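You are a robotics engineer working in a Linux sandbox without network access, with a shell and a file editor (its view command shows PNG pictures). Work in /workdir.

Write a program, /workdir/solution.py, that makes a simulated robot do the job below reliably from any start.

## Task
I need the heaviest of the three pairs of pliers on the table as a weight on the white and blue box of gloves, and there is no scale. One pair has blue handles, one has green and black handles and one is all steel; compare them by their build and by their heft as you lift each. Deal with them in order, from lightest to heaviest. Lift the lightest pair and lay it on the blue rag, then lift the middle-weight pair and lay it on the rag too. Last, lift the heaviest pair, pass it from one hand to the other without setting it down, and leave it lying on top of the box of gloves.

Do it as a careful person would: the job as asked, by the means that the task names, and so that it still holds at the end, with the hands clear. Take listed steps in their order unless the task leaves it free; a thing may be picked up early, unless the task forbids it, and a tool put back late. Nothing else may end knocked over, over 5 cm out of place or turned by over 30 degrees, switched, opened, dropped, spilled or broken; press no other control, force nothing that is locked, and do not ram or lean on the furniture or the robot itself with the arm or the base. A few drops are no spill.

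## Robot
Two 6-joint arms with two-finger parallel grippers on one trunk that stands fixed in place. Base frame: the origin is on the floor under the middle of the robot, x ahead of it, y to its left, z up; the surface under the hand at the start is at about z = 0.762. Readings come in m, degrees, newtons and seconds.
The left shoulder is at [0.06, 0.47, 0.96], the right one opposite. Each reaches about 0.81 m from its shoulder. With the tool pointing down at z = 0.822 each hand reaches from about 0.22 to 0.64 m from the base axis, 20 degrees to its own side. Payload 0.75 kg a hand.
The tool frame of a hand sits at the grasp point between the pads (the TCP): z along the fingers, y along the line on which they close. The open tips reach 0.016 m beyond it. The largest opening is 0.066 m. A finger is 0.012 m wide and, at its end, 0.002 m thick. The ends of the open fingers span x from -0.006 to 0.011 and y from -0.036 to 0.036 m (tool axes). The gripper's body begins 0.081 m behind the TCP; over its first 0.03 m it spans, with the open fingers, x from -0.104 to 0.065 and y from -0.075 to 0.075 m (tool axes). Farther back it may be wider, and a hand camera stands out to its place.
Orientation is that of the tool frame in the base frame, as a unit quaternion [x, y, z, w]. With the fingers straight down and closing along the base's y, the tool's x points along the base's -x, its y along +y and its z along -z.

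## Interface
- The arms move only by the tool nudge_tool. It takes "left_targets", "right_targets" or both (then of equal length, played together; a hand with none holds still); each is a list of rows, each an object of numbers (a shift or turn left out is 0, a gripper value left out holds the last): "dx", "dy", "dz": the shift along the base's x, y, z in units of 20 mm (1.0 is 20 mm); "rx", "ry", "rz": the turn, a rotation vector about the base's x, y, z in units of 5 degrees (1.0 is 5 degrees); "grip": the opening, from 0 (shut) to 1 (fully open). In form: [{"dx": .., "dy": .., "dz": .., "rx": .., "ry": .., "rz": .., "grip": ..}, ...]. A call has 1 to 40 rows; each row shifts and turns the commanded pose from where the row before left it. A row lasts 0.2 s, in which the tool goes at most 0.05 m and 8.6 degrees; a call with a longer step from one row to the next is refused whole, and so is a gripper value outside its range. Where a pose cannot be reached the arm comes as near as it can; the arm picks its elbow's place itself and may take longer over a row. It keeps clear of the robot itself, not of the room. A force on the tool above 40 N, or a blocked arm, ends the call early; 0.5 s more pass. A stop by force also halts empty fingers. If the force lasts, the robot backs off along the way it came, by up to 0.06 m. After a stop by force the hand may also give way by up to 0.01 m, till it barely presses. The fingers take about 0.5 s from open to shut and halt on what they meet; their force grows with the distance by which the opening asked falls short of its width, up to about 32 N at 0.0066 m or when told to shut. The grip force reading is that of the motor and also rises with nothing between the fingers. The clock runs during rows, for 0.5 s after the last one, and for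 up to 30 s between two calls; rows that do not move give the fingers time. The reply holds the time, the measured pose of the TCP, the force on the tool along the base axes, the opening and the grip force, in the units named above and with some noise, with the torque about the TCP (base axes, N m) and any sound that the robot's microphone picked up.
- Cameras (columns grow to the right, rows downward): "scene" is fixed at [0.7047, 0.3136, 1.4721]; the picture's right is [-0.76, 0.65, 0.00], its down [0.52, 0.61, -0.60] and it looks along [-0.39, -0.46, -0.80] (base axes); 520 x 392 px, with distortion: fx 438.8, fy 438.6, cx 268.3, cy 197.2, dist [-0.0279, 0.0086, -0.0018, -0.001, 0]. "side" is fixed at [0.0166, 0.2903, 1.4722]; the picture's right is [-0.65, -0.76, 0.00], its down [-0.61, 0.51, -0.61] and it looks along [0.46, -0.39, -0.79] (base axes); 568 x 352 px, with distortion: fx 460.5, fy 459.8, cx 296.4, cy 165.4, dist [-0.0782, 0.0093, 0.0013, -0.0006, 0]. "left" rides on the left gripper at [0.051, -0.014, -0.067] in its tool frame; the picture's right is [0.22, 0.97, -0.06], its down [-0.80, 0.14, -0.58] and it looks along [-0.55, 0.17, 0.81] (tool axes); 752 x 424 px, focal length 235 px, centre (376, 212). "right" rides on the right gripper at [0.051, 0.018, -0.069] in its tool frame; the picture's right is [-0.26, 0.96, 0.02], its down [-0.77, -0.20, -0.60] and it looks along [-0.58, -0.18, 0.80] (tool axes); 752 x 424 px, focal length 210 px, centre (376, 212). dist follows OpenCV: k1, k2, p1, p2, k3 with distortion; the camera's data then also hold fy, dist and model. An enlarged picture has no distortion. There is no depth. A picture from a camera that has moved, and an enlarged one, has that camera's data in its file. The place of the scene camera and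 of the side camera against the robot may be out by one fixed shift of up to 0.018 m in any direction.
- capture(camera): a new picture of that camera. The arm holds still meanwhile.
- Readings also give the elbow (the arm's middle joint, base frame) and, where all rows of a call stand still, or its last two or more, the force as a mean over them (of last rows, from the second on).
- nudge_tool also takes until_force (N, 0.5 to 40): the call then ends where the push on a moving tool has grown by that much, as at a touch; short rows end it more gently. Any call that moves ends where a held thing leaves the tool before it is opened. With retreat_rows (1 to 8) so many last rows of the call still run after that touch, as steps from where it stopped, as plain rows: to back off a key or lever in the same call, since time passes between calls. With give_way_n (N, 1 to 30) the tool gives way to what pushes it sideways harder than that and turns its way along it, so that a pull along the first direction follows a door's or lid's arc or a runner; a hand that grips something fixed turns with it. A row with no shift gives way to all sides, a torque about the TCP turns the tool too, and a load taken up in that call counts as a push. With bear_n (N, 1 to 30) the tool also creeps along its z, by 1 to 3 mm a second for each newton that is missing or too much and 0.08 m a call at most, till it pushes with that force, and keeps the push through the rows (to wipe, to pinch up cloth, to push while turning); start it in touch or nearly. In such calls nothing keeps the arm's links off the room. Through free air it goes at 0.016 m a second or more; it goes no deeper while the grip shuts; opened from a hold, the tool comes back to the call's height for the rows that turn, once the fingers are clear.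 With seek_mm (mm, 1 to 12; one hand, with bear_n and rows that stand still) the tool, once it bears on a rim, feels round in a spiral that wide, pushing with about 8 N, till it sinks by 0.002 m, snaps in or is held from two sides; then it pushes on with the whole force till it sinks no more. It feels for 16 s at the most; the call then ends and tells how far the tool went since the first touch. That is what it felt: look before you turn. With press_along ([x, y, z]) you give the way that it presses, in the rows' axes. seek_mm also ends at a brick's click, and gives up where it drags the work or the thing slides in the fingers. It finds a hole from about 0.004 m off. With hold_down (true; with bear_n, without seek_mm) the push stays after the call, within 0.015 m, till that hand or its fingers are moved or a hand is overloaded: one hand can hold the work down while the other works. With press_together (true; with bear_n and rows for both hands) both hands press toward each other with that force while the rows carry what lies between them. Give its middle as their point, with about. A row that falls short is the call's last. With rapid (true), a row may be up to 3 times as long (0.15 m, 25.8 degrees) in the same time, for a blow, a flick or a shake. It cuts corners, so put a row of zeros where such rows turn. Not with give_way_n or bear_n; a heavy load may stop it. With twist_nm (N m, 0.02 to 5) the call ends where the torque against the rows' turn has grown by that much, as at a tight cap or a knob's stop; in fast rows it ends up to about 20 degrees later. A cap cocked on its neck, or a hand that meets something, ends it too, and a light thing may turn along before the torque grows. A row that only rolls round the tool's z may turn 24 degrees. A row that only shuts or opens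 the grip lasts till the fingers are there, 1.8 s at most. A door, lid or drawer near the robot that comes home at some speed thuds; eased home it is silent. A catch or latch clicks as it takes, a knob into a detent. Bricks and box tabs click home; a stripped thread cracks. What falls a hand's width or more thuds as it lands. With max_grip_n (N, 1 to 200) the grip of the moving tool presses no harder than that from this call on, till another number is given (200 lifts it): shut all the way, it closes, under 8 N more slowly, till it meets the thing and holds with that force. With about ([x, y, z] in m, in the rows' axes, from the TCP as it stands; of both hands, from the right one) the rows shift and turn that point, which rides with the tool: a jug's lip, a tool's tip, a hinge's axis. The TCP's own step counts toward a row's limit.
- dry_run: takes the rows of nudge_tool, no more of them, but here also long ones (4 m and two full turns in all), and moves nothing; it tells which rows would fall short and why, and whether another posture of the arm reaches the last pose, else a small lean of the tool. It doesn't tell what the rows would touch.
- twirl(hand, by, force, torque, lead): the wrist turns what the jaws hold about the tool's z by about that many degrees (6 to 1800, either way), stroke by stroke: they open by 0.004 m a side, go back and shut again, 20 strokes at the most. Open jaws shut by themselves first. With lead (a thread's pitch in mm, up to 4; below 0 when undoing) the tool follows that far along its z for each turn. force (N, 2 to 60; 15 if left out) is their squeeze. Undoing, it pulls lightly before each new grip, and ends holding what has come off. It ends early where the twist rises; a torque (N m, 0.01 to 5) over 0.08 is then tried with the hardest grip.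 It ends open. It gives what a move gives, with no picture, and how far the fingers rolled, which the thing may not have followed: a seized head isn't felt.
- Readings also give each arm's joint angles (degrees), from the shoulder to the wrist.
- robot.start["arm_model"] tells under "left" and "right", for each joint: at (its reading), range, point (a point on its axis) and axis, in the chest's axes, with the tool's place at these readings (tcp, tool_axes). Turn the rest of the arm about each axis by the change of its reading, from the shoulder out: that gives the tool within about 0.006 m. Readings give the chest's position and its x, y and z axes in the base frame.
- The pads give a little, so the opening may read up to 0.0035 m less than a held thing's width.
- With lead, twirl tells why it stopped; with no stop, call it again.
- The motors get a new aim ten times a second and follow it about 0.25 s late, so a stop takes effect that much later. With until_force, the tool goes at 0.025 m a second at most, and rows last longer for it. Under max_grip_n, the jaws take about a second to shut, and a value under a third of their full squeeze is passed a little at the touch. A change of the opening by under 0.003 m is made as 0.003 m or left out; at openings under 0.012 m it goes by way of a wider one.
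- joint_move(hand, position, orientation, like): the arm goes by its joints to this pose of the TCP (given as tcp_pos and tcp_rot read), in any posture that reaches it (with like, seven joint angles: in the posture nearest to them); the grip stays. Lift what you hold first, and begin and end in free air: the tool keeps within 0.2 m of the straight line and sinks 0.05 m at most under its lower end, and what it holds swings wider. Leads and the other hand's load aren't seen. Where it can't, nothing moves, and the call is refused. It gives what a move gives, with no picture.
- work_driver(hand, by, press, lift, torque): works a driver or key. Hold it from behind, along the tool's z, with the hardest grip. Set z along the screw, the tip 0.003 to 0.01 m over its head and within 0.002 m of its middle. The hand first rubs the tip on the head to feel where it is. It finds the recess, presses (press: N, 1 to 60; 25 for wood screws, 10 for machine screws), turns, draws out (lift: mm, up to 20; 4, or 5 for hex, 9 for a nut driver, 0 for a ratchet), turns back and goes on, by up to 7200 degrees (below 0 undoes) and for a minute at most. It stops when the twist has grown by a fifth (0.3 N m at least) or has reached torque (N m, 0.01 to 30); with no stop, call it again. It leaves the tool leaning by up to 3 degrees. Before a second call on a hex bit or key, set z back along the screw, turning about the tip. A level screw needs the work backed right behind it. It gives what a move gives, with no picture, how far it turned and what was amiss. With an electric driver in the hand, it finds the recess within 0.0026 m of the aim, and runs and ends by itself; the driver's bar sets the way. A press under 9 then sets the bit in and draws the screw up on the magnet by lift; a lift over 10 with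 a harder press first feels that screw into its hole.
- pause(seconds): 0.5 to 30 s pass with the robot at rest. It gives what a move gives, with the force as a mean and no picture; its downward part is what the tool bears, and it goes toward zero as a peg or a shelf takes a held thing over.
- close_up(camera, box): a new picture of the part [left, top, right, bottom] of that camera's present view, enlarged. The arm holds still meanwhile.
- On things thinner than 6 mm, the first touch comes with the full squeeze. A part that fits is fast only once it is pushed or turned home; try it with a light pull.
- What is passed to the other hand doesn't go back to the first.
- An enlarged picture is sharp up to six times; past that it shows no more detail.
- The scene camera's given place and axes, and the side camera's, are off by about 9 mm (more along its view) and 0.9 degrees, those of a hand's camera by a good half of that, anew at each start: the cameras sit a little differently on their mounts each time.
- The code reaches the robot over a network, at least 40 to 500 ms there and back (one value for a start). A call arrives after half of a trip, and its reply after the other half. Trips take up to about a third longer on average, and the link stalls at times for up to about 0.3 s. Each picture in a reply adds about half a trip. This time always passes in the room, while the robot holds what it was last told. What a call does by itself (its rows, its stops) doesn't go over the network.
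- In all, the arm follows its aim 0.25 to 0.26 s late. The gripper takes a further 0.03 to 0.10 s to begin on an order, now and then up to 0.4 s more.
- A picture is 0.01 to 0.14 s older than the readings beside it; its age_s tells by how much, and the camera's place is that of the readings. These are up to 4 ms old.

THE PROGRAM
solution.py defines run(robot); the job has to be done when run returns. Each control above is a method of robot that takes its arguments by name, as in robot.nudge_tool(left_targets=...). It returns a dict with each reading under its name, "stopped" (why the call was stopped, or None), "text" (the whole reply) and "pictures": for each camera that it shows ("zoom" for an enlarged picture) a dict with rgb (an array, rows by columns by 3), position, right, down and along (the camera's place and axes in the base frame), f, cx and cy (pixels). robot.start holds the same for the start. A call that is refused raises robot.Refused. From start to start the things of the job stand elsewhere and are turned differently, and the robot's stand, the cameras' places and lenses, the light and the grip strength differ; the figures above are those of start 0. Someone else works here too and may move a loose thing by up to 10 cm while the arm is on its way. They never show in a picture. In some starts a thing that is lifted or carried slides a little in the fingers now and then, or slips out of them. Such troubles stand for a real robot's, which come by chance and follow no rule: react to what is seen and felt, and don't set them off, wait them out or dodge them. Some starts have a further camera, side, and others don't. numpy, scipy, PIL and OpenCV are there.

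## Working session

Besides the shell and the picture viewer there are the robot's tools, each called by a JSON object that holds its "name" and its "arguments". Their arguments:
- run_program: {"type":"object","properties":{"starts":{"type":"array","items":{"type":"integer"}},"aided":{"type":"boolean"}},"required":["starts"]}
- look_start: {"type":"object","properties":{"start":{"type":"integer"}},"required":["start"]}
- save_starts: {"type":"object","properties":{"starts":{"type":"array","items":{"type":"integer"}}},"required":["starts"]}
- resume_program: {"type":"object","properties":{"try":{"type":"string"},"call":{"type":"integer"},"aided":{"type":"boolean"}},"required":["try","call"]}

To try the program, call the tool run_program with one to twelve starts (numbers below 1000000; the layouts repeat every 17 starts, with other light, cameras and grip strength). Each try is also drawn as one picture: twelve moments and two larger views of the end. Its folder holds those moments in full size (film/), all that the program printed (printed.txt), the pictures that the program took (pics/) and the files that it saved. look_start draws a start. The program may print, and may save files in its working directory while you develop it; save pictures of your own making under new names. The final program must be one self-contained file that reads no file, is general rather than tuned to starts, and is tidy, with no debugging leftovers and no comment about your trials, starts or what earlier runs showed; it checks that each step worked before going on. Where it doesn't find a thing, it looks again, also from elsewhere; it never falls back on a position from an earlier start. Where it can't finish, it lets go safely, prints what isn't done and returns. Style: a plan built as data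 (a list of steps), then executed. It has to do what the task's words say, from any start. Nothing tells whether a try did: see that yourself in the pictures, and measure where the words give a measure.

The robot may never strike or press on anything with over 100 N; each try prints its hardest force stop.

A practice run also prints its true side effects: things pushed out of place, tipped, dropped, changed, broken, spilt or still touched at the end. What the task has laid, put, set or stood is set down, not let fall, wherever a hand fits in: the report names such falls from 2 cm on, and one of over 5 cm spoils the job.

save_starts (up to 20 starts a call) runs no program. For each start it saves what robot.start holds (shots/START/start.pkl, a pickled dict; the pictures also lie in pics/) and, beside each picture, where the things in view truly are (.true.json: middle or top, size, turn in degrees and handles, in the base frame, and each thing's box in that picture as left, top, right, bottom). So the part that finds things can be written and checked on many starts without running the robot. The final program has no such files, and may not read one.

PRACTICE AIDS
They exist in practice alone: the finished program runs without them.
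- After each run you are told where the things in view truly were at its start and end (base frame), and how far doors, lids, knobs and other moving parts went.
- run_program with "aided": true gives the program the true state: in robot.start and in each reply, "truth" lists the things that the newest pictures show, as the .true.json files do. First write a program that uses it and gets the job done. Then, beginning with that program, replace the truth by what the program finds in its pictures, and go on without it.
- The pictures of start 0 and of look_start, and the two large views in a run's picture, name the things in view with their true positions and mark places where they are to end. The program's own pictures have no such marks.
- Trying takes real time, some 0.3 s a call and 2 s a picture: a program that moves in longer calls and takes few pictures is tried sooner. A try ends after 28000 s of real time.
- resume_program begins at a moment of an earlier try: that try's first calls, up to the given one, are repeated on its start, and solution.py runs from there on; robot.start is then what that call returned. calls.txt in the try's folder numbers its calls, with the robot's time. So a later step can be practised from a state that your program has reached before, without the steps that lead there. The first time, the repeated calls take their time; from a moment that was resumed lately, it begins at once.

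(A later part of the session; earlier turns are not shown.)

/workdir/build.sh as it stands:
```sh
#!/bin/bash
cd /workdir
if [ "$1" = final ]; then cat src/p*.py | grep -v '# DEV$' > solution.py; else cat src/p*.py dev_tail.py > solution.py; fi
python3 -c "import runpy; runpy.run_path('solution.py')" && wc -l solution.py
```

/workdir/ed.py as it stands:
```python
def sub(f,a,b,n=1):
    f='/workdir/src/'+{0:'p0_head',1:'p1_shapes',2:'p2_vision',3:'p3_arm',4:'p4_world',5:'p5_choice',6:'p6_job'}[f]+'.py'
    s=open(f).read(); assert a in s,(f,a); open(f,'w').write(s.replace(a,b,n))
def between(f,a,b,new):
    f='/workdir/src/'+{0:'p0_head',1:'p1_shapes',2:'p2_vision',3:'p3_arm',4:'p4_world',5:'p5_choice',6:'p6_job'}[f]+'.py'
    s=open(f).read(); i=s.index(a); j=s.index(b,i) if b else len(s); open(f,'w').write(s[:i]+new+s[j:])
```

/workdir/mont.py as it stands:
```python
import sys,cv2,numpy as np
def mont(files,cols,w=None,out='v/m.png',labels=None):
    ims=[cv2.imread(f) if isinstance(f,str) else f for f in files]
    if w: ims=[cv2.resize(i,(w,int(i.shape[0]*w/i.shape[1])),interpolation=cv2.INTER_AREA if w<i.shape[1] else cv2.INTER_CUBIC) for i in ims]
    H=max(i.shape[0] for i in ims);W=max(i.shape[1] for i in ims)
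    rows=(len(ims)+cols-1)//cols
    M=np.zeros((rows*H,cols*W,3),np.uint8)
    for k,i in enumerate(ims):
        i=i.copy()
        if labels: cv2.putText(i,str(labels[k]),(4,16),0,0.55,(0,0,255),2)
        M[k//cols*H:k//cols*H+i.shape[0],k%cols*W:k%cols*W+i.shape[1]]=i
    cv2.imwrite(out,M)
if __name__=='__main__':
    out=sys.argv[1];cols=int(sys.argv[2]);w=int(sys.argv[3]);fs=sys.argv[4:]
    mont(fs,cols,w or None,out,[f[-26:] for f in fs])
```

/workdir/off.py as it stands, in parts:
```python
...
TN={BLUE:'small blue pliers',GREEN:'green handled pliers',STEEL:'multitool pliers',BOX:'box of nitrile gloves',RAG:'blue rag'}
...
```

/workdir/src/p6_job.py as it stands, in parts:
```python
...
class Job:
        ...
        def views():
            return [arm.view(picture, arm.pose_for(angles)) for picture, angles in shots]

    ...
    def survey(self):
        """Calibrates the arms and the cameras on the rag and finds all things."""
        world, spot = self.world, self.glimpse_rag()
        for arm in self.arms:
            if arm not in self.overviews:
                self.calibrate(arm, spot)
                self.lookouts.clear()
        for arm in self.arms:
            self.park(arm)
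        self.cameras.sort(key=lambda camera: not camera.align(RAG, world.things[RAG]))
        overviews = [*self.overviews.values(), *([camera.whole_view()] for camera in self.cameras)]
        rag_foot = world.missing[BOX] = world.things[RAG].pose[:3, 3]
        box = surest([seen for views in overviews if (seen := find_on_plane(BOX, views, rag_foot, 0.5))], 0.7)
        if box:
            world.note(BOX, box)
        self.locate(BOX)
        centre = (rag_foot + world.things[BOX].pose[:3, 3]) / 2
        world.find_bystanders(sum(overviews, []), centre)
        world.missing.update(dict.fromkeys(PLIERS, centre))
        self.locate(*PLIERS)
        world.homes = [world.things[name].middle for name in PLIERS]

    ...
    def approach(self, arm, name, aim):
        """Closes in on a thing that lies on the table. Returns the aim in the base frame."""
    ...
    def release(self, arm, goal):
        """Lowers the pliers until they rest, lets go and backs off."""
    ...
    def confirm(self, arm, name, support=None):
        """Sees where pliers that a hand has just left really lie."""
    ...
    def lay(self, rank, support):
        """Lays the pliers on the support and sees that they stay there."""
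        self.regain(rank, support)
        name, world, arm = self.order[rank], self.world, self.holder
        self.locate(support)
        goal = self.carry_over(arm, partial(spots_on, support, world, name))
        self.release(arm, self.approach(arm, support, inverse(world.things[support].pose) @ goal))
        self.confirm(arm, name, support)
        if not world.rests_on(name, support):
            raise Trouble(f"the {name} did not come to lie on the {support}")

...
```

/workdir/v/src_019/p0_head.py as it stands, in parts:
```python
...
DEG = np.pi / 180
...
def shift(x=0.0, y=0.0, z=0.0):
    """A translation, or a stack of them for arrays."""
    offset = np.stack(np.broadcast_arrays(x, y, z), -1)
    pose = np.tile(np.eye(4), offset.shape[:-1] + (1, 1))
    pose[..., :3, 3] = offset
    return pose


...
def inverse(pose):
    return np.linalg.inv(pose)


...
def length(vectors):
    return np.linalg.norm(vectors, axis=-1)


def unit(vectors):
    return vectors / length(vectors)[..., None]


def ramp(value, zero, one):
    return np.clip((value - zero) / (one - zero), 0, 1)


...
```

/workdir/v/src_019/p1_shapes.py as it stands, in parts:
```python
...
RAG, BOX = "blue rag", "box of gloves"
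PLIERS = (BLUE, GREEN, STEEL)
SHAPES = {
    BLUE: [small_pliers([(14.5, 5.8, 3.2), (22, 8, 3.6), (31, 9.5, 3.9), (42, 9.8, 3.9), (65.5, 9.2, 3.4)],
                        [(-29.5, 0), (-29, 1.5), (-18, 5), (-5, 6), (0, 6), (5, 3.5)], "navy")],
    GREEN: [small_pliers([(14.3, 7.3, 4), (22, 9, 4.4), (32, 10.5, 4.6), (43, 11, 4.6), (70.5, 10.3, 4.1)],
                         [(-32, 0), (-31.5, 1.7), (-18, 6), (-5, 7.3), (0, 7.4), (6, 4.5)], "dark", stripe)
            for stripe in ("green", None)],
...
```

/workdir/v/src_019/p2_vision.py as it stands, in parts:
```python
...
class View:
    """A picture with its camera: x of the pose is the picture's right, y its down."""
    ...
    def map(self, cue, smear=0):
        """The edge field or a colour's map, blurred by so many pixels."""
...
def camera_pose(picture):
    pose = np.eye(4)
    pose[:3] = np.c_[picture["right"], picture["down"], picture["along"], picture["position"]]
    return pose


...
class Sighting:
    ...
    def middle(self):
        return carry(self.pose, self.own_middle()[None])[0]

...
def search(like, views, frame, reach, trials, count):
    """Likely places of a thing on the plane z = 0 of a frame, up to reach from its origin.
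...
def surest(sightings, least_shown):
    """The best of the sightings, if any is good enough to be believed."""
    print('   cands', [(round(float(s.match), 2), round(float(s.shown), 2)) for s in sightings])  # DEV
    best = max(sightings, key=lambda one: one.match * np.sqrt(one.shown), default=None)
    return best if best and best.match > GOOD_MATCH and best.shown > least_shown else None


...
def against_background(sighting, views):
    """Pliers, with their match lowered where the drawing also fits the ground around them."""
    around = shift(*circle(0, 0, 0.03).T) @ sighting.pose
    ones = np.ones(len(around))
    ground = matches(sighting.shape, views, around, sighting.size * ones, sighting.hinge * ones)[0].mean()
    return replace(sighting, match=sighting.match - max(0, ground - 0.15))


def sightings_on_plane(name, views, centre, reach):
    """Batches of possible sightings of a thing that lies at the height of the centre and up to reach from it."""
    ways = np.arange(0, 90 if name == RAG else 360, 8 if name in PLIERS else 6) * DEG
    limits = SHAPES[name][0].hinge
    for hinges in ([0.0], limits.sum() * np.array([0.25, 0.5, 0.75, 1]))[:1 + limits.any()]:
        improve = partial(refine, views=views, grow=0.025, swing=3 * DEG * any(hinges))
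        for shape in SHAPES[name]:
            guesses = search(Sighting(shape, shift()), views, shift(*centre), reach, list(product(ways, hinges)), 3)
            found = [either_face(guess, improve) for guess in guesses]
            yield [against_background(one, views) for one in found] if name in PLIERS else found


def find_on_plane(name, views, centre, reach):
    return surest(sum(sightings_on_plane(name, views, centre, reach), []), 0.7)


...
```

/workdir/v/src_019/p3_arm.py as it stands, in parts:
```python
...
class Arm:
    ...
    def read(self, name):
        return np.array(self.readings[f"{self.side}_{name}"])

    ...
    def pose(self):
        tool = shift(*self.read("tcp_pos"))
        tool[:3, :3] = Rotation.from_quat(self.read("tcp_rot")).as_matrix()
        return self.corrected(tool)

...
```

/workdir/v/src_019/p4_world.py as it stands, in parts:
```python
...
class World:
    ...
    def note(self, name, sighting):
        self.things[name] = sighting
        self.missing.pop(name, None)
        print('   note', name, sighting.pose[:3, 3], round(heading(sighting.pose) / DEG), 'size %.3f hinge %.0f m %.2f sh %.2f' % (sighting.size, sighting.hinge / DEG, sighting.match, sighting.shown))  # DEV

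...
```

```bash
cd /workdir && python3 - <<'E'
import cv2,numpy as np
fs=['038_zoom','040_side','039_scene','041_zoom']
ims=[cv2.imread(f'runs/020_start110/pics/{f}.png') for f in fs]
ims=[cv2.resize(i,(600,400)) for i in ims]
for im,f in zip(ims,fs): cv2.putText(im,f,(5,20),0,0.7,(0,255,255),2)
cv2.imwrite('v/m110b.png',np.vstack([np.hstack(ims[:2]),np.hstack(ims[2:])]))
E
for f in runs/01[0-8]*/dev.txt; do echo "$f $(grep -m1 'note box' $f | cut -c25-) | $(grep 'align' $f | cut -c15- | tr '\n' ' ')"; done | awk '{print}' | sed 's/runs.//; s/.dev.txt//' | cut -c1-190
```

```text
010_start17 es [ 0.4783 -0.1472  0.7706] -97 size 0.973 hinge 0 m 1.17 sh 1.00 | scene [ 9.8361 11.5189 -9.9173] side [ -0.5031  -4.9283 -12.8081] 
010_start18 es [ 0.4375 -0.1969  0.7687] 173 size 1.010 hinge 0 m 1.26 sh 1.00 | scene [-7.602  -8.1301 -8.5753] side [ 0.2209 -2.3843 -9.6575] 
010_start19 es [ 0.4524 -0.0954  0.7749] -1 size 0.971 hinge 0 m 1.15 sh 1.00 | scene [ 20.0472   1.1238 -19.1862] side [-10.1934  20.5379 -12.8586] 
010_start27 es [ 0.4724 -0.3979  0.7623] 178 size 1.020 hinge 0 m 1.23 sh 1.00 | scene [ 10.9288  19.2131 -11.3335] side [  9.1111   4.1042 -16.5478] 
011_start19 es [ 0.4525 -0.0949  0.7762] -1 size 0.968 hinge 0 m 1.15 sh 1.00 | scene [ 22.2192   0.2323 -20.134 ] side [-10.4639  22.1036 -12.7524] 
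011_start20 es [ 0.4856 -0.1695  0.7648] -172 size 0.985 hinge 0 m 1.17 sh 1.00 | scene [-28.6511   1.101   -9.7391] side [ -7.4453  11.6549 -12.7614] 
011_start21 es [ 0.4065 -0.1622  0.7697] -91 size 0.970 hinge 0 m 1.27 sh 1.00 | scene [  9.1664  -8.623  -12.8344] side [ -5.4378   7.0761 -14.3237] 
011_start23 es [ 0.5132 -0.1299  0.7735] 168 size 0.977 hinge 0 m 1.33 sh 1.00 | scene [ -6.3958   5.8986 -17.3349] side [-15.7475  -5.1127 -17.5399] 
011_start24 es [ 0.4194 -0.1463  0.759 ] -175 size 1.006 hinge 0 m 1.36 sh 1.00 | scene [ 16.4443 -23.5495 -23.4375] side [15.5142  6.7309 -8.3878] 
011_start27 es [ 0.4734 -0.3993  0.7612] 178 size 1.022 hinge 0 m 1.23 sh 1.00 | scene [ 12.6727  18.9444 -11.2212] side [ 11.7579   5.7459 -14.4198] 
012_start34 es [ 0.4788 -0.1549  0.7671] -98 size 0.992 hinge 0 m 1.30 sh 1.00 | scene [-4.4914 22.2391 -8.0199] side [-3.9305 11.4282 -6.2894] 
012_start35 es [ 0.4413 -0.1912  0.7719] 174 size 0.996 hinge 0 m 1.29 sh 1.00 | scene [ -5.0883   1.681  -14.6843] side [  9.4479   8.8188 -20.6598] 
012_start39 es [ 0.3707 -0.0931  0.7666] 20 size 1.015 hinge 0 m 1.29 sh 1.00 | scene [ -7.9177  -8.1745 -26.1447] side [ 0.0119  3.6193 -5.7901] 
012_start42 es [ 0.3587 -0.1153  0.7762] 36 size 0.981 hinge 0 m 1.28 sh 1.00 | scene [17.9765 -0.1668 -9.3725] side [  5.9155   7.9363 -14.0217] 
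012_start43 es [ 0.4904 -0.1421  0.7509] -2 size 1.000 hinge 0 m 1.38 sh 0.86 | scene [-10.9253   1.2226 -11.3659] side [ 3.2402  2.0689 -3.7374] 
012_start45 es [ 0.4309 -0.1572  0.7627] 165 size 0.993 hinge 0 m 1.17 sh 1.00 | scene [14.6726  1.79   -9.5314] side [12.5369 -4.2009 -6.0128] 
012_start46 es [ 0.4427 -0.2027  0.7416] 149 size 1.033 hinge 0 m 1.29 sh 1.00 | scene [ 20.873  -12.3554   2.625 ] side [24.0645 16.5655  0.1655] 
012_start47 es [0.5157 0.031  0.7728] 23 size 0.985 hinge 0 m 1.26 sh 1.00 | scene [-42.3337  -2.3513 -22.0608] side [  9.6996  -7.5885 -15.1405] 
012_start48 es [ 0.3903 -0.1359  0.768 ] -3 size 1.003 hinge 0 m 1.38 sh 1.00 | scene [-12.7187  11.2934 -11.539 ] side [-16.0207  -0.266   -6.692 ] 
012_start49 es [ 0.4317 -0.1588  0.7636] 138 size 0.962 hinge 0 m 1.25 sh 1.00 | scene [-18.808    2.3986  -2.0508] side [  4.1331   0.431  -12.5027] 
012_start50 es [ 0.4126 -0.0747  0.7415] 1 size 1.026 hinge 0 m 1.32 sh 1.00 | scene [ 10.1525 -20.4036   0.8102] side [-0.4758 -8.3855  2.9761] 
013_start1001 es [ 0.4215 -0.1696  0.7588] 137 size 0.999 hinge 0 m 1.18 sh 1.00 | scene [-16.4939  -8.2352  -8.7163] side [-14.338   -1.4974 -12.0352] 
013_start20003 es [ 0.4271 -0.1542  0.7628] 165 size 0.993 hinge 0 m 1.28 sh 1.00 | scene [-4.8477 -4.5078 -2.6662] side [ -3.899  -22.0847  -7.9118] 
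013_start300007 es [ 0.3629 -0.1079  0.7747] 35 size 0.962 hinge 0 m 1.33 sh 1.00 | scene [-2.8198 13.1073 -2.7561] side [-19.7593  19.2321 -14.322 ] 
013_start53 es [ 0.4555 -0.1017  0.7744] -2 size 0.995 hinge 0 m 1.20 sh 1.00 | scene [ -7.8614  -3.2588 -25.3144] side [-22.4968   2.251  -14.3577] 
013_start54 es [ 0.4901 -0.1699  0.7622] -171 size 0.987 hinge 0 m 1.39 sh 1.00 | scene [ 3.4451  8.7472 -9.0026] side [  8.8987   5.3392 -11.9674] 
013_start55 es [ 0.4013 -0.1654  0.7655] -92 size 0.970 hinge 0 m 1.38 sh 1.00 | scene [ 8.5563  4.9795 -9.4273] side [-3.7616  3.9852 -9.1878] 
013_start57 es [ 0.5171 -0.1309  0.771 ] 168 size 0.982 hinge 0 m 1.31 sh 1.00 | scene [0. 0. 0.] side [-11.4082   7.2835  -8.5079] 
013_start58 es [ 0.422  -0.1477  0.7629] -174 size 0.992 hinge 0 m 1.25 sh 1.00 | scene [ 19.2811   7.3181 -23.2531] side [ 3.7983 10.9112 -5.3719] 
013_start61 es [ 0.4694 -0.3976  0.7592] 177 size 0.995 hinge 0 m 1.18 sh 1.00 | scene [ 0.4392 -1.2199  0.1028] side [  9.6961  -0.0794 -17.3351] 
013_start63 es [ 0.4415 -0.2009  0.7461] 149 size 0.987 hinge 0 m 1.27 sh 1.00 | scene [19.5275  2.3725 10.6026] side [ 8.026   9.44   -4.6143] 
013_start654321 es [ 0.3565 -0.1144  0.7742] 35 size 0.977 hinge 0 m 1.26 sh 1.00 | scene [ -4.1187  11.3956 -20.7114] side [-13.9187   2.0147 -16.2609] 
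013_start67 es [ 0.3984 -0.0639  0.7521] 0 size 1.000 hinge 0 m 1.36 sh 1.00 | scene [ 2.7002 -3.1421 -2.052 ] side [-16.0214   4.3641  -4.3336] 
014_start68 es [ 0.4814 -0.148   0.7703] -97 size 0.974 hinge 0 m 1.24 sh 1.00 | scene [ 3.9021 14.2586 -8.0165] side [ 17.9365  11.5092 -12.4803] 
014_start69 es [ 0.4357 -0.1916  0.7716] 173 size 0.995 hinge 0 m 1.21 sh 1.00 | scene [ 7.2219 -2.989  -9.0121] side [  9.267    9.9239 -18.1215] 
014_start70 es [ 0.4563 -0.0991  0.7664] -1 size 0.989 hinge 0 m 1.32 sh 1.00 | scene [ -6.099   15.6985 -20.0884] side [ -7.544   12.0284 -14.005 ] 
014_start71 es [ 0.4939 -0.1745  0.7581] -172 size 0.991 hinge 0 m 1.25 sh 1.00 | scene [-0.4593 -8.0811 -9.545 ] side [  4.5546  12.3429 -15.77  ] 
014_start72 es [ 0.4002 -0.1646  0.7738] -91 size 0.971 hinge 0 m 1.31 sh 1.00 | scene [-16.5641  14.6588  -6.6473] side [ 12.9738  -4.891  -11.4397] 
014_start75 es [ 0.4183 -0.1463  0.7607] -174 size 1.007 hinge 0 m 1.25 sh 1.00 | scene [9.5594 9.2384 0.7081] side [21.8587 28.0687 -4.1896] 
015_start73 es [ 0.3713 -0.0823  0.7631] 21 size 1.003 hinge 0 m 1.18 sh 1.00 | scene [ 5.4322 20.8222 -7.4701] side [-4.8605 12.4987 -3.7776] 
015_start74 es [ 0.5149 -0.1268  0.7741] 169 size 0.986 hinge 0 m 1.33 sh 1.00 | scene [-14.9447  21.8712 -13.7803] side [ -6.6579  -9.7985 -17.0692] 
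015_start76 es [ 0.3606 -0.1147  0.7748] 35 size 0.972 hinge 0 m 1.20 sh 1.00 | scene [ -4.5078  10.6984 -10.5727] side [  3.9771  -4.4845 -16.3825] 
015_start77 es [ 0.4955 -0.1474  0.7493] -2 size 0.995 hinge 0 m 1.13 sh 1.00 | scene [-2.6634  8.6085 -2.9817] side [-2.0906 -9.5384 -0.0825] 
015_start79 es [ 0.4292 -0.1581  0.7637] 165 size 0.997 hinge 0 m 1.31 sh 1.00 | scene [ 4.2059  9.6825 -4.0805] side [-7.8938 -3.0797 -5.9653] 
015_start82 es [ 0.3885 -0.142   0.7711] -1 size 1.019 hinge 0 m 1.33 sh 1.00 | scene [  9.3618  30.7347 -18.0446] side [ -2.4623  17.3259 -12.7789] 
016_start70 es [ 0.4568 -0.0992  0.7661] -1 size 0.989 hinge 0 m 1.32 sh 1.00 | scene [ -5.6174  15.6192 -20.2625] side [ -7.2868  12.0214 -14.3984] 
016_start78 es [ 0.4759 -0.3993  0.7591] 178 size 1.010 hinge 0 m 1.22 sh 1.00 | scene [-0.9804  6.5872 -9.151 ] side [ -1.7377   2.1744 -11.9906] 
016_start80 es [ 0.4424 -0.2122  0.7429] 149 size 1.026 hinge 0 m 0.94 sh 1.00 | scene [-14.8319 -26.9749  -2.7232] side [ 16.9857 -10.965   -2.4429] 
016_start81 es [0.5189 0.0394 0.7732] 24 size 0.980 hinge 0 m 1.20 sh 1.00 | scene [-4.6924  9.9638 -8.0744] side [  3.0011   1.2902 -10.4564] 
016_start83 es [ 0.4271 -0.1599  0.7594] 138 size 0.988 hinge 0 m 1.11 sh 1.00 | scene [-4.456   6.5974  0.6436] side [-2.3527  1.6766 -4.2155] 
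016_start92 es [ 0.4214 -0.1486  0.7613] -174 size 0.999 hinge 0 m 1.24 sh 1.00 | scene [ 0.7189 17.0775 -4.7472] side [ 10.0446 -12.1524  -1.8148] 
018_start112 es [ 0.4653 -0.3991  0.76  ] 178 size 1.012 hinge 0 m 1.06 sh 1.00 | scene [ 4.928  26.2048 -6.8075] side [ 5.0636  6.0061 -7.3749] 
018_start116 es [ 0.39   -0.1372  0.7658] -4 size 1.017 hinge 0 m 1.29 sh 1.00 | scene [ -4.9601  12.0667 -12.9273] side [ 3.1781  4.2573 -9.5071] 
```

View /workdir/v/m110b.png

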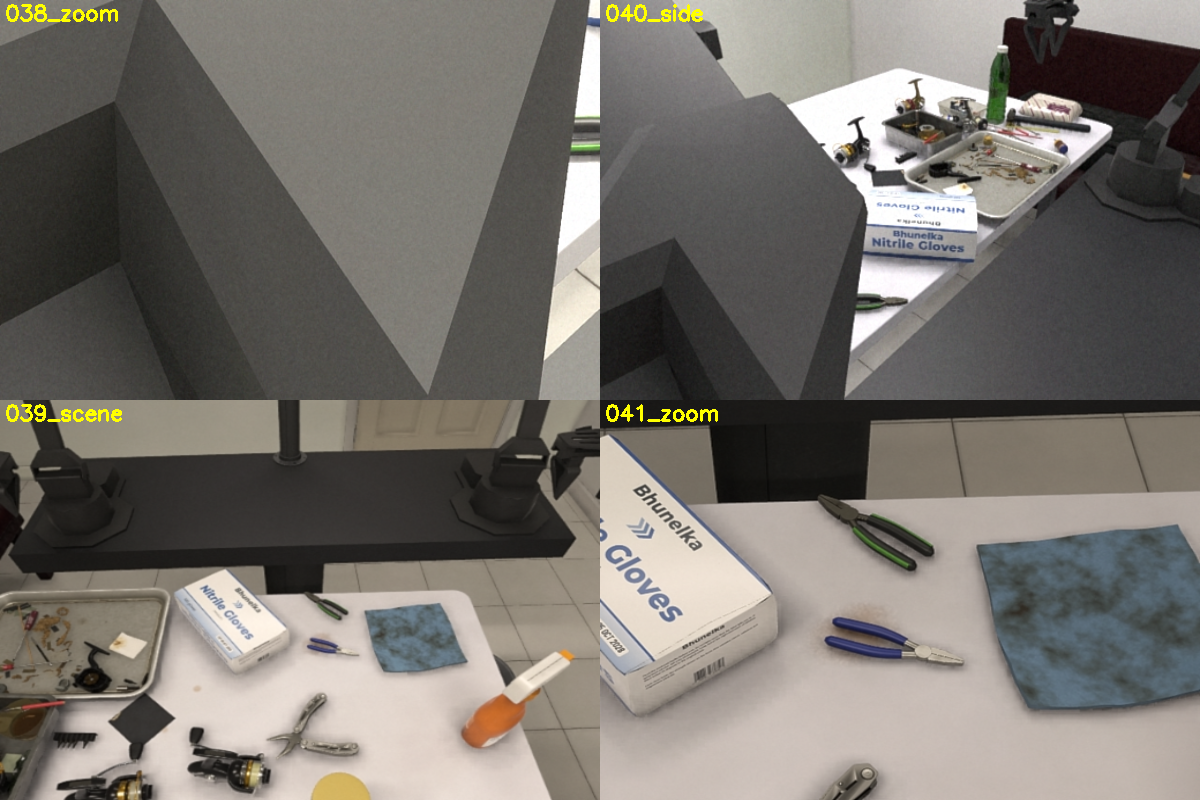

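{"name": "save_starts", "arguments": {"starts": [110,200,201,202,203,204,205,206,207,208,209,210,211,212,213,214,215,216,217,218]}}

```text
shots/110: start.pkl, pics/000_scene.true.json, pics/000_right.true.json, pics/000_left.true.json, pics/000_side.true.json
shots/200: start.pkl, pics/000_scene.true.json, pics/000_right.true.json, pics/000_left.true.json, pics/000_side.true.json
shots/201: start.pkl, pics/000_scene.true.json, pics/000_right.true.json, pics/000_left.true.json, pics/000_side.true.json
shots/202: start.pkl, pics/000_scene.true.json, pics/000_right.true.json, pics/000_left.true.json, pics/000_side.true.json
shots/203: start.pkl, pics/000_scene.true.json, pics/000_right.true.json, pics/000_left.true.json, pics/000_side.true.json
shots/204: start.pkl, pics/000_scene.true.json, pics/000_right.true.json, pics/000_left.true.json, pics/000_side.true.json
shots/205: start.pkl, pics/000_scene.true.json, pics/000_right.true.json, pics/000_left.true.json, pics/000_side.true.json
shots/206: start.pkl, pics/000_scene.true.json, pics/000_right.true.json, pics/000_left.true.json, pics/000_side.true.json
shots/207: start.pkl, pics/000_scene.true.json, pics/000_right.true.json, pics/000_left.true.json, pics/000_side.true.json
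shots/208: start.pkl, pics/000_scene.true.json, pics/000_right.true.json, pics/000_left.true.json, pics/000_side.true.json
shots/209: start.pkl, pics/000_scene.true.json, pics/000_right.true.json, pics/000_left.true.json, pics/000_side.true.json
shots/210: start.pkl, pics/000_scene.true.json, pics/000_right.true.json, pics/000_left.true.json, pics/000_side.true.json
shots/211: start.pkl, pics/000_scene.true.json, pics/000_right.true.json, pics/000_left.true.json, pics/000_side.true.json
shots/212: start.pkl, pics/000_scene.true.json, pics/000_right.true.json, pics/000_left.true.json, pics/000_side.true.json
shots/213: start.pkl, pics/000_scene.true.json, pics/000_right.true.json, pics/000_left.true.json, pics/000_side.true.json
shots/214: start.pkl, pics/000_scene.true.json, pics/000_right.true.json, pics/000_left.true.json, pics/000_side.true.json
shots/215: start.pkl, pics/000_scene.true.json, pics/000_right.true.json, pics/000_left.true.json, pics/000_side.true.json
shots/216: start.pkl, pics/000_scene.true.json, pics/000_right.true.json, pics/000_left.true.json, pics/000_side.true.json
shots/217: start.pkl, pics/000_scene.true.json, pics/000_right.true.json, pics/000_left.true.json, pics/000_side.true.json
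shots/218: start.pkl, pics/000_scene.true.json, pics/000_right.true.json, pics/000_left.true.json, pics/000_side.true.json
```

```bash
cd /workdir; python3 - <<'E'
import glob,re,numpy as np
A=[];B=[];C=[]
for f in sorted(glob.glob('runs/0*_start*/dev.txt')):
    b=int(f[5:8])
    if b<10 or b in (15,16): continue
    cur={};pl={};hist={};last=None
    for l in open(f):
        m=re.search(r'calibrated (\w+) \[([^\]]*)\]',l)
        if m: e=np.array(m.group(2).split(),float)[:2]; cur[m.group(1)]=pl[m.group(1)]=e; hist[m.group(1)]=[e]
        m=re.search(r'note (.*?) \[',l)
        if m: last=m.group(1)
        m=re.search(r'error (\w+) \[([^\]]*)\]',l)
        if m:
            s=m.group(1); e=np.array(m.group(2).split(),float)[:2]
            if 'pliers' in last or 'box' in last:
                if 'pliers' in last or not hist.get('box'):
                    A.append((np.linalg.norm(e-cur[s]),np.linalg.norm(e-pl[s]),np.linalg.norm(e-np.mean(hist[s],0)),'steel' in last,'box' in last))
                if 'box' in last: hist['box']=1
                else: pl[s]=e; hist[s].append(e)
            cur[s]=e
A=np.array(A)
for nm,k in (('small',(A[:,3]==0)&(A[:,4]==0)),('steel',A[:,3]==1),('box',A[:,4]==1)):
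    print(nm,k.sum()); 
    for j,t in enumerate(('current','last pliers','mean')): print('  ',t,np.round(np.percentile(A[k,j],[50,90,97,100]),1))
E
```

```text
small 88
   current [ 6.2 12.9 18.1 20.9]
   last pliers [ 4.6 10.7 18.4 19. ]
   mean [ 4.6 10.8 17.3 21.3]
steel 49
   current [ 7.8 15.6 18.  20.2]
   last pliers [ 5.6 11.5 18.9 22.9]
   mean [ 7.7 14.9 19.7 22.9]
box 38
   current [ 6.7 17.6 18.7 20.8]
   last pliers [ 6.7 17.6 18.7 20.8]
   mean [ 6.  15.4 18.7 20.8]
```

```bash
cd /workdir && nproc && cat > t34.py <<'E'
exec(open('off.py').read())
import builtins, multiprocessing as mp
P=builtins.print
print=lambda *a,**k:None
def one(s):
    st=pickle.load(open(f'shots/{s}/start.pkl','rb'))
    T={t['name']:t for f in glob.glob(f'shots/{s}/pics/*.true.json') for t in json.load(open(f))['things']}
    b=T[TN[BOX]];z=b['foot_top_z'][0];rag=np.r_[T[TN[RAG]]['centre'][:2],z]
    out=[]
    for c in ('scene','side'):
        if c not in st['pictures']: continue
        v=View(st['pictures'][c]);top=np.r_[b['centre'][:2],b['foot_top_z'][1]]
        el=np.degrees(np.arcsin(unit(v.eye-top)[2]))
        ss=sorted(sum(sightings_on_plane(BOX,[v],rag,0.5),[]),key=lambda q:-q.match*np.sqrt(q.shown))
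        out.append((s,c,el,[(round(float(q.match),2),round(float(q.size),2),int(1000*length(q.middle[:2]-top[:2]))) for q in ss]))
    return out
if __name__=='__main__':
    S=sorted(int(d) for d in os.listdir('shots'))
    with mp.Pool(4) as p: R=sum(p.map(one,S),[])
    P(len(S),len(R))
    for r in sorted(R,key=lambda r:r[2]):
        wrong=max([m for m,_,e in r[3] if e>60],default=0); right=max([m for m,_,e in r[3] if e<=60],default=0)
        if r[2]<36 or wrong>0.62 and wrong>right-0.2 or right<0.8: P(r[0],r[1],round(r[2]),r[3],'<<<' if wrong>right and wrong>.66 else '')
    P(np.percentile([r[2] for r in R],[0,5,25,50,100]))
E
OMP_NUM_THREADS=1 python3 t34.py; grep -n "def glove_box" -A28 src/p1_shapes.py
```

```text
2
57 114
50001 scene 30 [(1.16, 1.05, 62), (0.82, 1.01, 140), (0.73, 0.99, 162)] <<<
213 side 31 [(1.12, 1.0, 7), (0.87, 0.98, 64), (0.76, 0.99, 12)] 
215 side 31 [(1.07, 1.01, 14), (1.07, 0.9, 86), (0.89, 0.96, 74)] 
2 scene 31 [(1.14, 0.99, 9), (0.85, 0.97, 27), (0.49, 1.0, 57)] 
110 side 32 [(0.95, 0.88, 82), (0.8, 1.0, 14), (0.6, 1.0, 7)] <<<
30 side 32 [(1.1, 1.01, 18), (0.81, 1.01, 13), (0.44, 0.97, 356)] 
9 scene 32 [(0.55, 0.94, 165), (0.53, 1.03, 383), (0.47, 1.03, 399)] 
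28 side 32 [(1.24, 1.03, 28), (1.17, 0.86, 68), (0.73, 1.03, 50)] 
208 scene 32 [(1.22, 1.01, 25), (0.82, 1.01, 173), (0.69, 0.99, 194)] 
17 scene 32 [(1.17, 1.0, 16), (0.75, 1.01, 32), (0.47, 0.98, 189)] 
214 side 32 [(1.03, 0.89, 97), (0.83, 0.99, 11), (0.59, 0.99, 455)] <<<
211 side 33 [(1.25, 1.0, 13), (0.87, 1.01, 30), (0.68, 1.0, 89)] 
21 scene 33 [(1.27, 1.01, 7), (0.82, 1.02, 174), (0.7, 1.0, 192)] 
17 side 34 [(1.08, 1.01, 4), (0.8, 1.02, 16), (0.73, 1.0, 258)] 
205 scene 35 [(1.29, 1.05, 42), (1.01, 1.06, 58), (0.98, 1.07, 65)] 
11 side 35 [(1.24, 1.01, 22), (0.81, 1.01, 42), (0.75, 0.96, 67)] 
14 side 35 [(1.02, 1.0, 23), (0.83, 1.0, 34), (0.66, 1.01, 9)] 
19 scene 35 [(1.07, 1.01, 16), (0.79, 1.02, 16), (0.55, 1.02, 40)] 
215 scene 36 [(1.09, 0.99, 26), (0.84, 1.0, 33), (0.79, 1.0, 73)] 
25 scene 36 [(1.33, 1.03, 30), (0.93, 1.04, 16), (0.74, 1.06, 28)] 
27 side 40 [(0.84, 0.98, 33), (0.65, 0.97, 249), (0.49, 1.0, 61)] 
777777 side 47 [(0.73, 1.01, 23), (0.68, 1.01, 151), (0.61, 1.0, 129)] 
[29.52 31.72 39.78 45.96 67.62]
163:def glove_box():
164-    shape = Shape(level=66, thickness=66, spacing=6)
165-    for y in (60, 56, -35, -37):
166-        shape.draw("edge", level_with(66, [(-104, y), (104, y)]))
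167-    shape.draw("edge", level_with(66, [(-107, 56), (-107, -59), (107, -59), (107, 56)]))
168-    for x, y in ((104, 58), (105, -36), (84, -9), (84, -1), (10, 22)):
169-        shape.draw("blue", level_with(66, [(-x, y), (x, y)]))
170-    for side in (1, -1):
171-        blank = [(0, -26), (98, -26), (98, 48), (50, 48), (50, 32), (85, 32), (85, 14), (22, 14), (22, 30)]
172-        shape.draw("no blue", level_with(66, np.multiply(blank, (side, 1))))
173-        shape.draw("no dark", level_with(66, np.multiply(blank, (side, 1))))
174-    shape.weights = {"edge": 0.85, "blue": 0.7, "no blue": -1.0, "no dark": -1.0}
175-    return shape
176-
177-
178-def rag():
179-    shape = Shape(level=5, thickness=5, spacing=8)
180-    shape.draw("edge", level_with(5, rectangle(80, 80)))
181-    for size in (76, 70, 35):
182-        shape.draw("teal", level_with(5, rectangle(size, size)))
183-    for size in (84, 90):
184-        shape.draw("no teal", level_with(5, rectangle(size, size)))
185-    shape.weights = {"edge": 0.2, "teal": 1.0, "no teal": -1.0}
186-    return shape
187-
188-
189-def open_fingers():
190-    """The edges of the open fingers that their own camera sees, from the point between the tips."""
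191-    shape = Shape(level=0, thickness=0, spacing=1.5)
```

```bash
cd /workdir && cat > t35.py <<'E'
exec(open('off.py').read())
import builtins, re, multiprocessing as mp
P=builtins.print
print=lambda *a,**k:None
def one(d):
    s=int(d.split('start')[1]); txt=open(d+'/dev.txt').read()
    if not os.path.exists(d+'/log.pkl'): return None
    st,log=pickle.load(open(d+'/log.pkl','rb'))
    T={t['name']:t for f in glob.glob(f'shots/{s%17}/pics/*.true.json') for t in json.load(open(f))['things']}
    table=float(re.findall(r'calibrated right \[.*\] (\S+)',txt)[0])
    rag=np.array(re.search(r'note blue rag \[([^\]]*)',txt).group(1).split(),float)
    off=rag[:2]-T[TN[RAG]]['centre'][:2]
    top=np.r_[T[TN[BOX]]['centre'][:2]+off,table+.066]
    first=next(i for i,e in enumerate(log) if e[0]=='close_up')
    out=[d[5:]]
    for c in ('scene','side'):
        corr=np.array(re.search(rf'align {c} \[([^\]]*)',txt).group(1).split(),float)/1000
        pic=next(r['pictures'][c] for n,k,r in log[first:] if n=='capture' and k['camera']==c)
        v=View(pic,shift(*corr)@camera_pose(pic))
        q=find_on_plane(BOX,[v],np.r_[rag[:2],table],0.5)
        out+= [np.degrees(np.arcsin(unit(v.eye-top)[2])),corr.any(),*((q.match,q.size,1000*length(q.middle[:2]-top[:2])) if q else (0,0,999))]
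    return out
if __name__=='__main__':
    D=[os.path.dirname(f) for f in sorted(glob.glob('runs/0[12]*/dev.txt'))]
    with mp.Pool(2) as p: R=[r for r in p.map(one,D) if r]
    A=np.array([r[1:] for r in R],float)
    for r,a in zip(R,A):
        if max(a[4],a[9])>14: P(r[0],a)
    sc,si=A[:,:5],A[:,5:]
    for nm,pick in (('best match',sc[:,2]>si[:,2]),('first clear',(sc[:,1]>0)&(np.minimum(sc[:,2],.95)>=np.minimum(si[:,2],.95))),('steep',sc[:,2]*np.sin(sc[:,0]*DEG)>si[:,2]*np.sin(si[:,0]*DEG))):
        P(nm,np.percentile(np.where(pick,sc[:,4],si[:,4]),[50,75,90,97,100]))
E
OMP_NUM_THREADS=1 python3 t35.py
```

```text
multiprocessing.pool.RemoteTraceback: 
"""
Traceback (most recent call last):
  File "/workdir/t35.py", line 11, in one
    rag=np.array(re.search(r'note blue rag \[([^\]]*)',txt).group(1).split(),float)
                 ^^^^^^^^^^^^^^^^^^^^^^^^^^^^^^^^^^^^^^^^^^^^^^^^
AttributeError: 'NoneType' object has no attribute 'group'
"""

The above exception was the direct cause of the following exception:

Traceback (most recent call last):
  File "/workdir/t35.py", line 25, in <module>
    with mp.Pool(2) as p: R=[r for r in p.map(one,D) if r]
                                        ~~~~~^^^^^^^
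AttributeError: 'NoneType' object has no attribute 'group'
```

```bash
cd /workdir && sed -i "s/if not os.path.exists(d+'\/log.pkl'): return None/if not os.path.exists(d+'\/log.pkl') or 'note blue rag' not in txt: return None/" t35.py && OMP_NUM_THREADS=1 python3 t35.py
```

```text
010_start17 [31.13  1.    1.17  0.97 19.74 33.21  1.    1.09  0.97 21.97]
011_start20 [46.74  1.    0.76  0.99 15.56 40.54  1.    1.17  0.98  2.98]
012_start45 [ 52.43   1.     0.     0.   999.    38.88   1.     1.17   0.99   5.15]
013_start1001 [38.72  1.    1.18  1.   14.31 29.48  1.    1.09  0.98  7.77]
013_start20003 [ 44.05   1.     1.28   0.99   1.09  44.65   1.     0.72   1.01 285.15]
013_start57 [ 34.99   0.     0.     0.   999.    51.88   1.     1.31   0.98   2.83]
013_start61 [ 45.03   1.     1.18   0.99   3.31  29.18   1.     0.96   0.95 105.9 ]
014_start68 [59.09  1.    1.25  0.97 43.68 62.81  1.    1.16  0.98 38.56]
014_start71 [38.72  1.    1.25  0.99 29.51 39.09  1.    1.21  0.99 28.2 ]
014_start72 [57.92  1.    1.31  0.97 56.89 14.29  1.    1.    0.95 65.95]
014_start75 [42.47  1.    1.22  1.   23.08 36.63  1.    1.25  1.01 23.44]
016_start80 [ 50.95   1.     0.     0.   999.    58.4    1.     0.94   1.03  14.4 ]
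018_start112 [ 33.44   1.     1.06   1.01   8.99  31.63   1.     0.88   0.9  102.68]
020_start110 [50.94  1.    1.07  0.97  6.08 31.35  0.    1.09  0.87 87.2 ]
best match [ 5.81  9.44 18.67 49.49 87.2 ]
first clear [ 6.08  9.61 14.38 35.75 56.89]
steep [ 5.91  9.44 14.38 35.75 56.89]
```

```bash
cd /workdir && python3 - <<'E'
from ed import *
sub(2,'''def sightings_on_plane(name, views, centre, reach):''','''def against_sides(sighting, views):
    """The box, with its match lowered where it is seen from low down or seems small:
    its long sides bear the same print as its top and may pass for it."""
    steepness = unit(views[0].eye - sighting.middle)[2]
    return replace(sighting, match=sighting.match * ramp(steepness, 0.2, 0.65) * ramp(sighting.size, 0.75, 0.96))


def sightings_on_plane(name, views, centre, reach):''')
sub(2,'''    limits = SHAPES[name][0].hinge
    for hinges in ([0.0]''','''    limits = SHAPES[name][0].hinge
    discounted = against_sides if name == BOX else against_background
    for hinges in ([0.0]''')
sub(2,'''yield [against_background(one, views) for one in found] if name in PLIERS else found''',
'''yield found if name == RAG else [discounted(one, views) for one in found]''')
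sub(6,'''        rag_foot = world.missing[BOX] = world.things[RAG].pose[:3, 3]
        box = surest([seen for views in overviews if (seen := find_on_plane(BOX, views, rag_foot, 0.5))], 0.7)
        if box:
            world.note(BOX, box)
''','''        rag_foot = world.things[RAG].pose[:3, 3]
        box = surest([seen for views in overviews if (seen := find_on_plane(BOX, views, rag_foot, 0.5))], 0.7)
        world.missing[BOX] = box.middle if box else rag_foot
''')
sub(6,'''        self.release(arm, self.approach(arm, support, inverse(world.things[support].pose) @ goal))
        self.confirm(arm, name, support)
''','''        own_error = arm.error[:2].copy()
        self.release(arm, self.approach(arm, support, inverse(world.things[support].pose) @ goal))
        self.confirm(arm, name, support)
        arm.error[:2] = own_error  # a support slides a little under the pliers, which is no error of the arm
''')
E
./build.sh && OMP_NUM_THREADS=1 python3 t34.py; grep -n "def ramp" -A4 src/p0_head.py
```

```text
2083 solution.py
57 114
50001 scene 30 [(0.68, 1.05, 62), (0.62, 1.01, 140), (0.57, 0.99, 162)] <<<
213 side 31 [(0.77, 1.0, 7), (0.59, 0.98, 64), (0.54, 0.99, 12)] 
215 side 31 [(0.73, 1.01, 14), (0.7, 0.96, 74), (0.63, 0.9, 86)] 
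2 scene 31 [(0.81, 0.99, 9), (0.62, 0.97, 27), (0.36, 1.0, 57)] 
110 side 32 [(0.57, 1.0, 14), (0.49, 0.88, 82), (0.43, 1.0, 7)] 
30 side 32 [(0.77, 1.01, 18), (0.58, 1.01, 13), (0.31, 0.97, 356)] 
9 scene 32 [(0.53, 1.03, 383), (0.47, 1.03, 399), (0.38, 0.94, 165)] 
28 side 32 [(0.86, 1.03, 28), (0.52, 0.86, 68), (0.49, 1.03, 50)] 
208 scene 32 [(0.88, 1.01, 25), (0.73, 1.01, 173), (0.62, 0.99, 194)] 
17 scene 32 [(0.85, 1.0, 16), (0.53, 1.01, 32), (0.43, 0.98, 189)] 
214 side 32 [(0.62, 0.99, 11), (0.59, 0.89, 97), (0.59, 0.99, 455)] 
211 side 33 [(0.94, 1.0, 13), (0.64, 1.01, 30), (0.59, 1.0, 89)] 
21 scene 33 [(0.98, 1.01, 7), (0.78, 1.02, 174), (0.68, 1.0, 192)] 
17 side 34 [(0.87, 1.01, 4), (0.65, 1.0, 258), (0.64, 1.02, 16)] 
205 scene 35 [(0.98, 1.05, 42), (0.75, 1.06, 58), (0.71, 1.07, 65)] 
11 side 35 [(1.0, 1.01, 22), (0.69, 0.96, 67), (0.63, 1.01, 42)] 
14 side 35 [(0.83, 1.0, 23), (0.68, 1.0, 34), (0.55, 1.01, 9)] 
19 scene 35 [(0.88, 1.01, 16), (0.66, 1.02, 16), (0.47, 1.02, 40)] 
215 scene 36 [(0.97, 0.99, 26), (0.74, 1.0, 33), (0.73, 1.0, 73)] 
25 scene 36 [(1.1, 1.03, 30), (0.78, 1.04, 16), (0.66, 1.06, 28)] 
777777 side 47 [(0.73, 1.01, 23), (0.68, 1.01, 151), (0.61, 1.0, 129)] 
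[29.52 31.72 39.78 45.96 67.62]
84:def ramp(value, zero, one):
85-    return np.clip((value - zero) / (one - zero), 0, 1)
86-
87-
88-DOWN = turn("y", np.pi)
```

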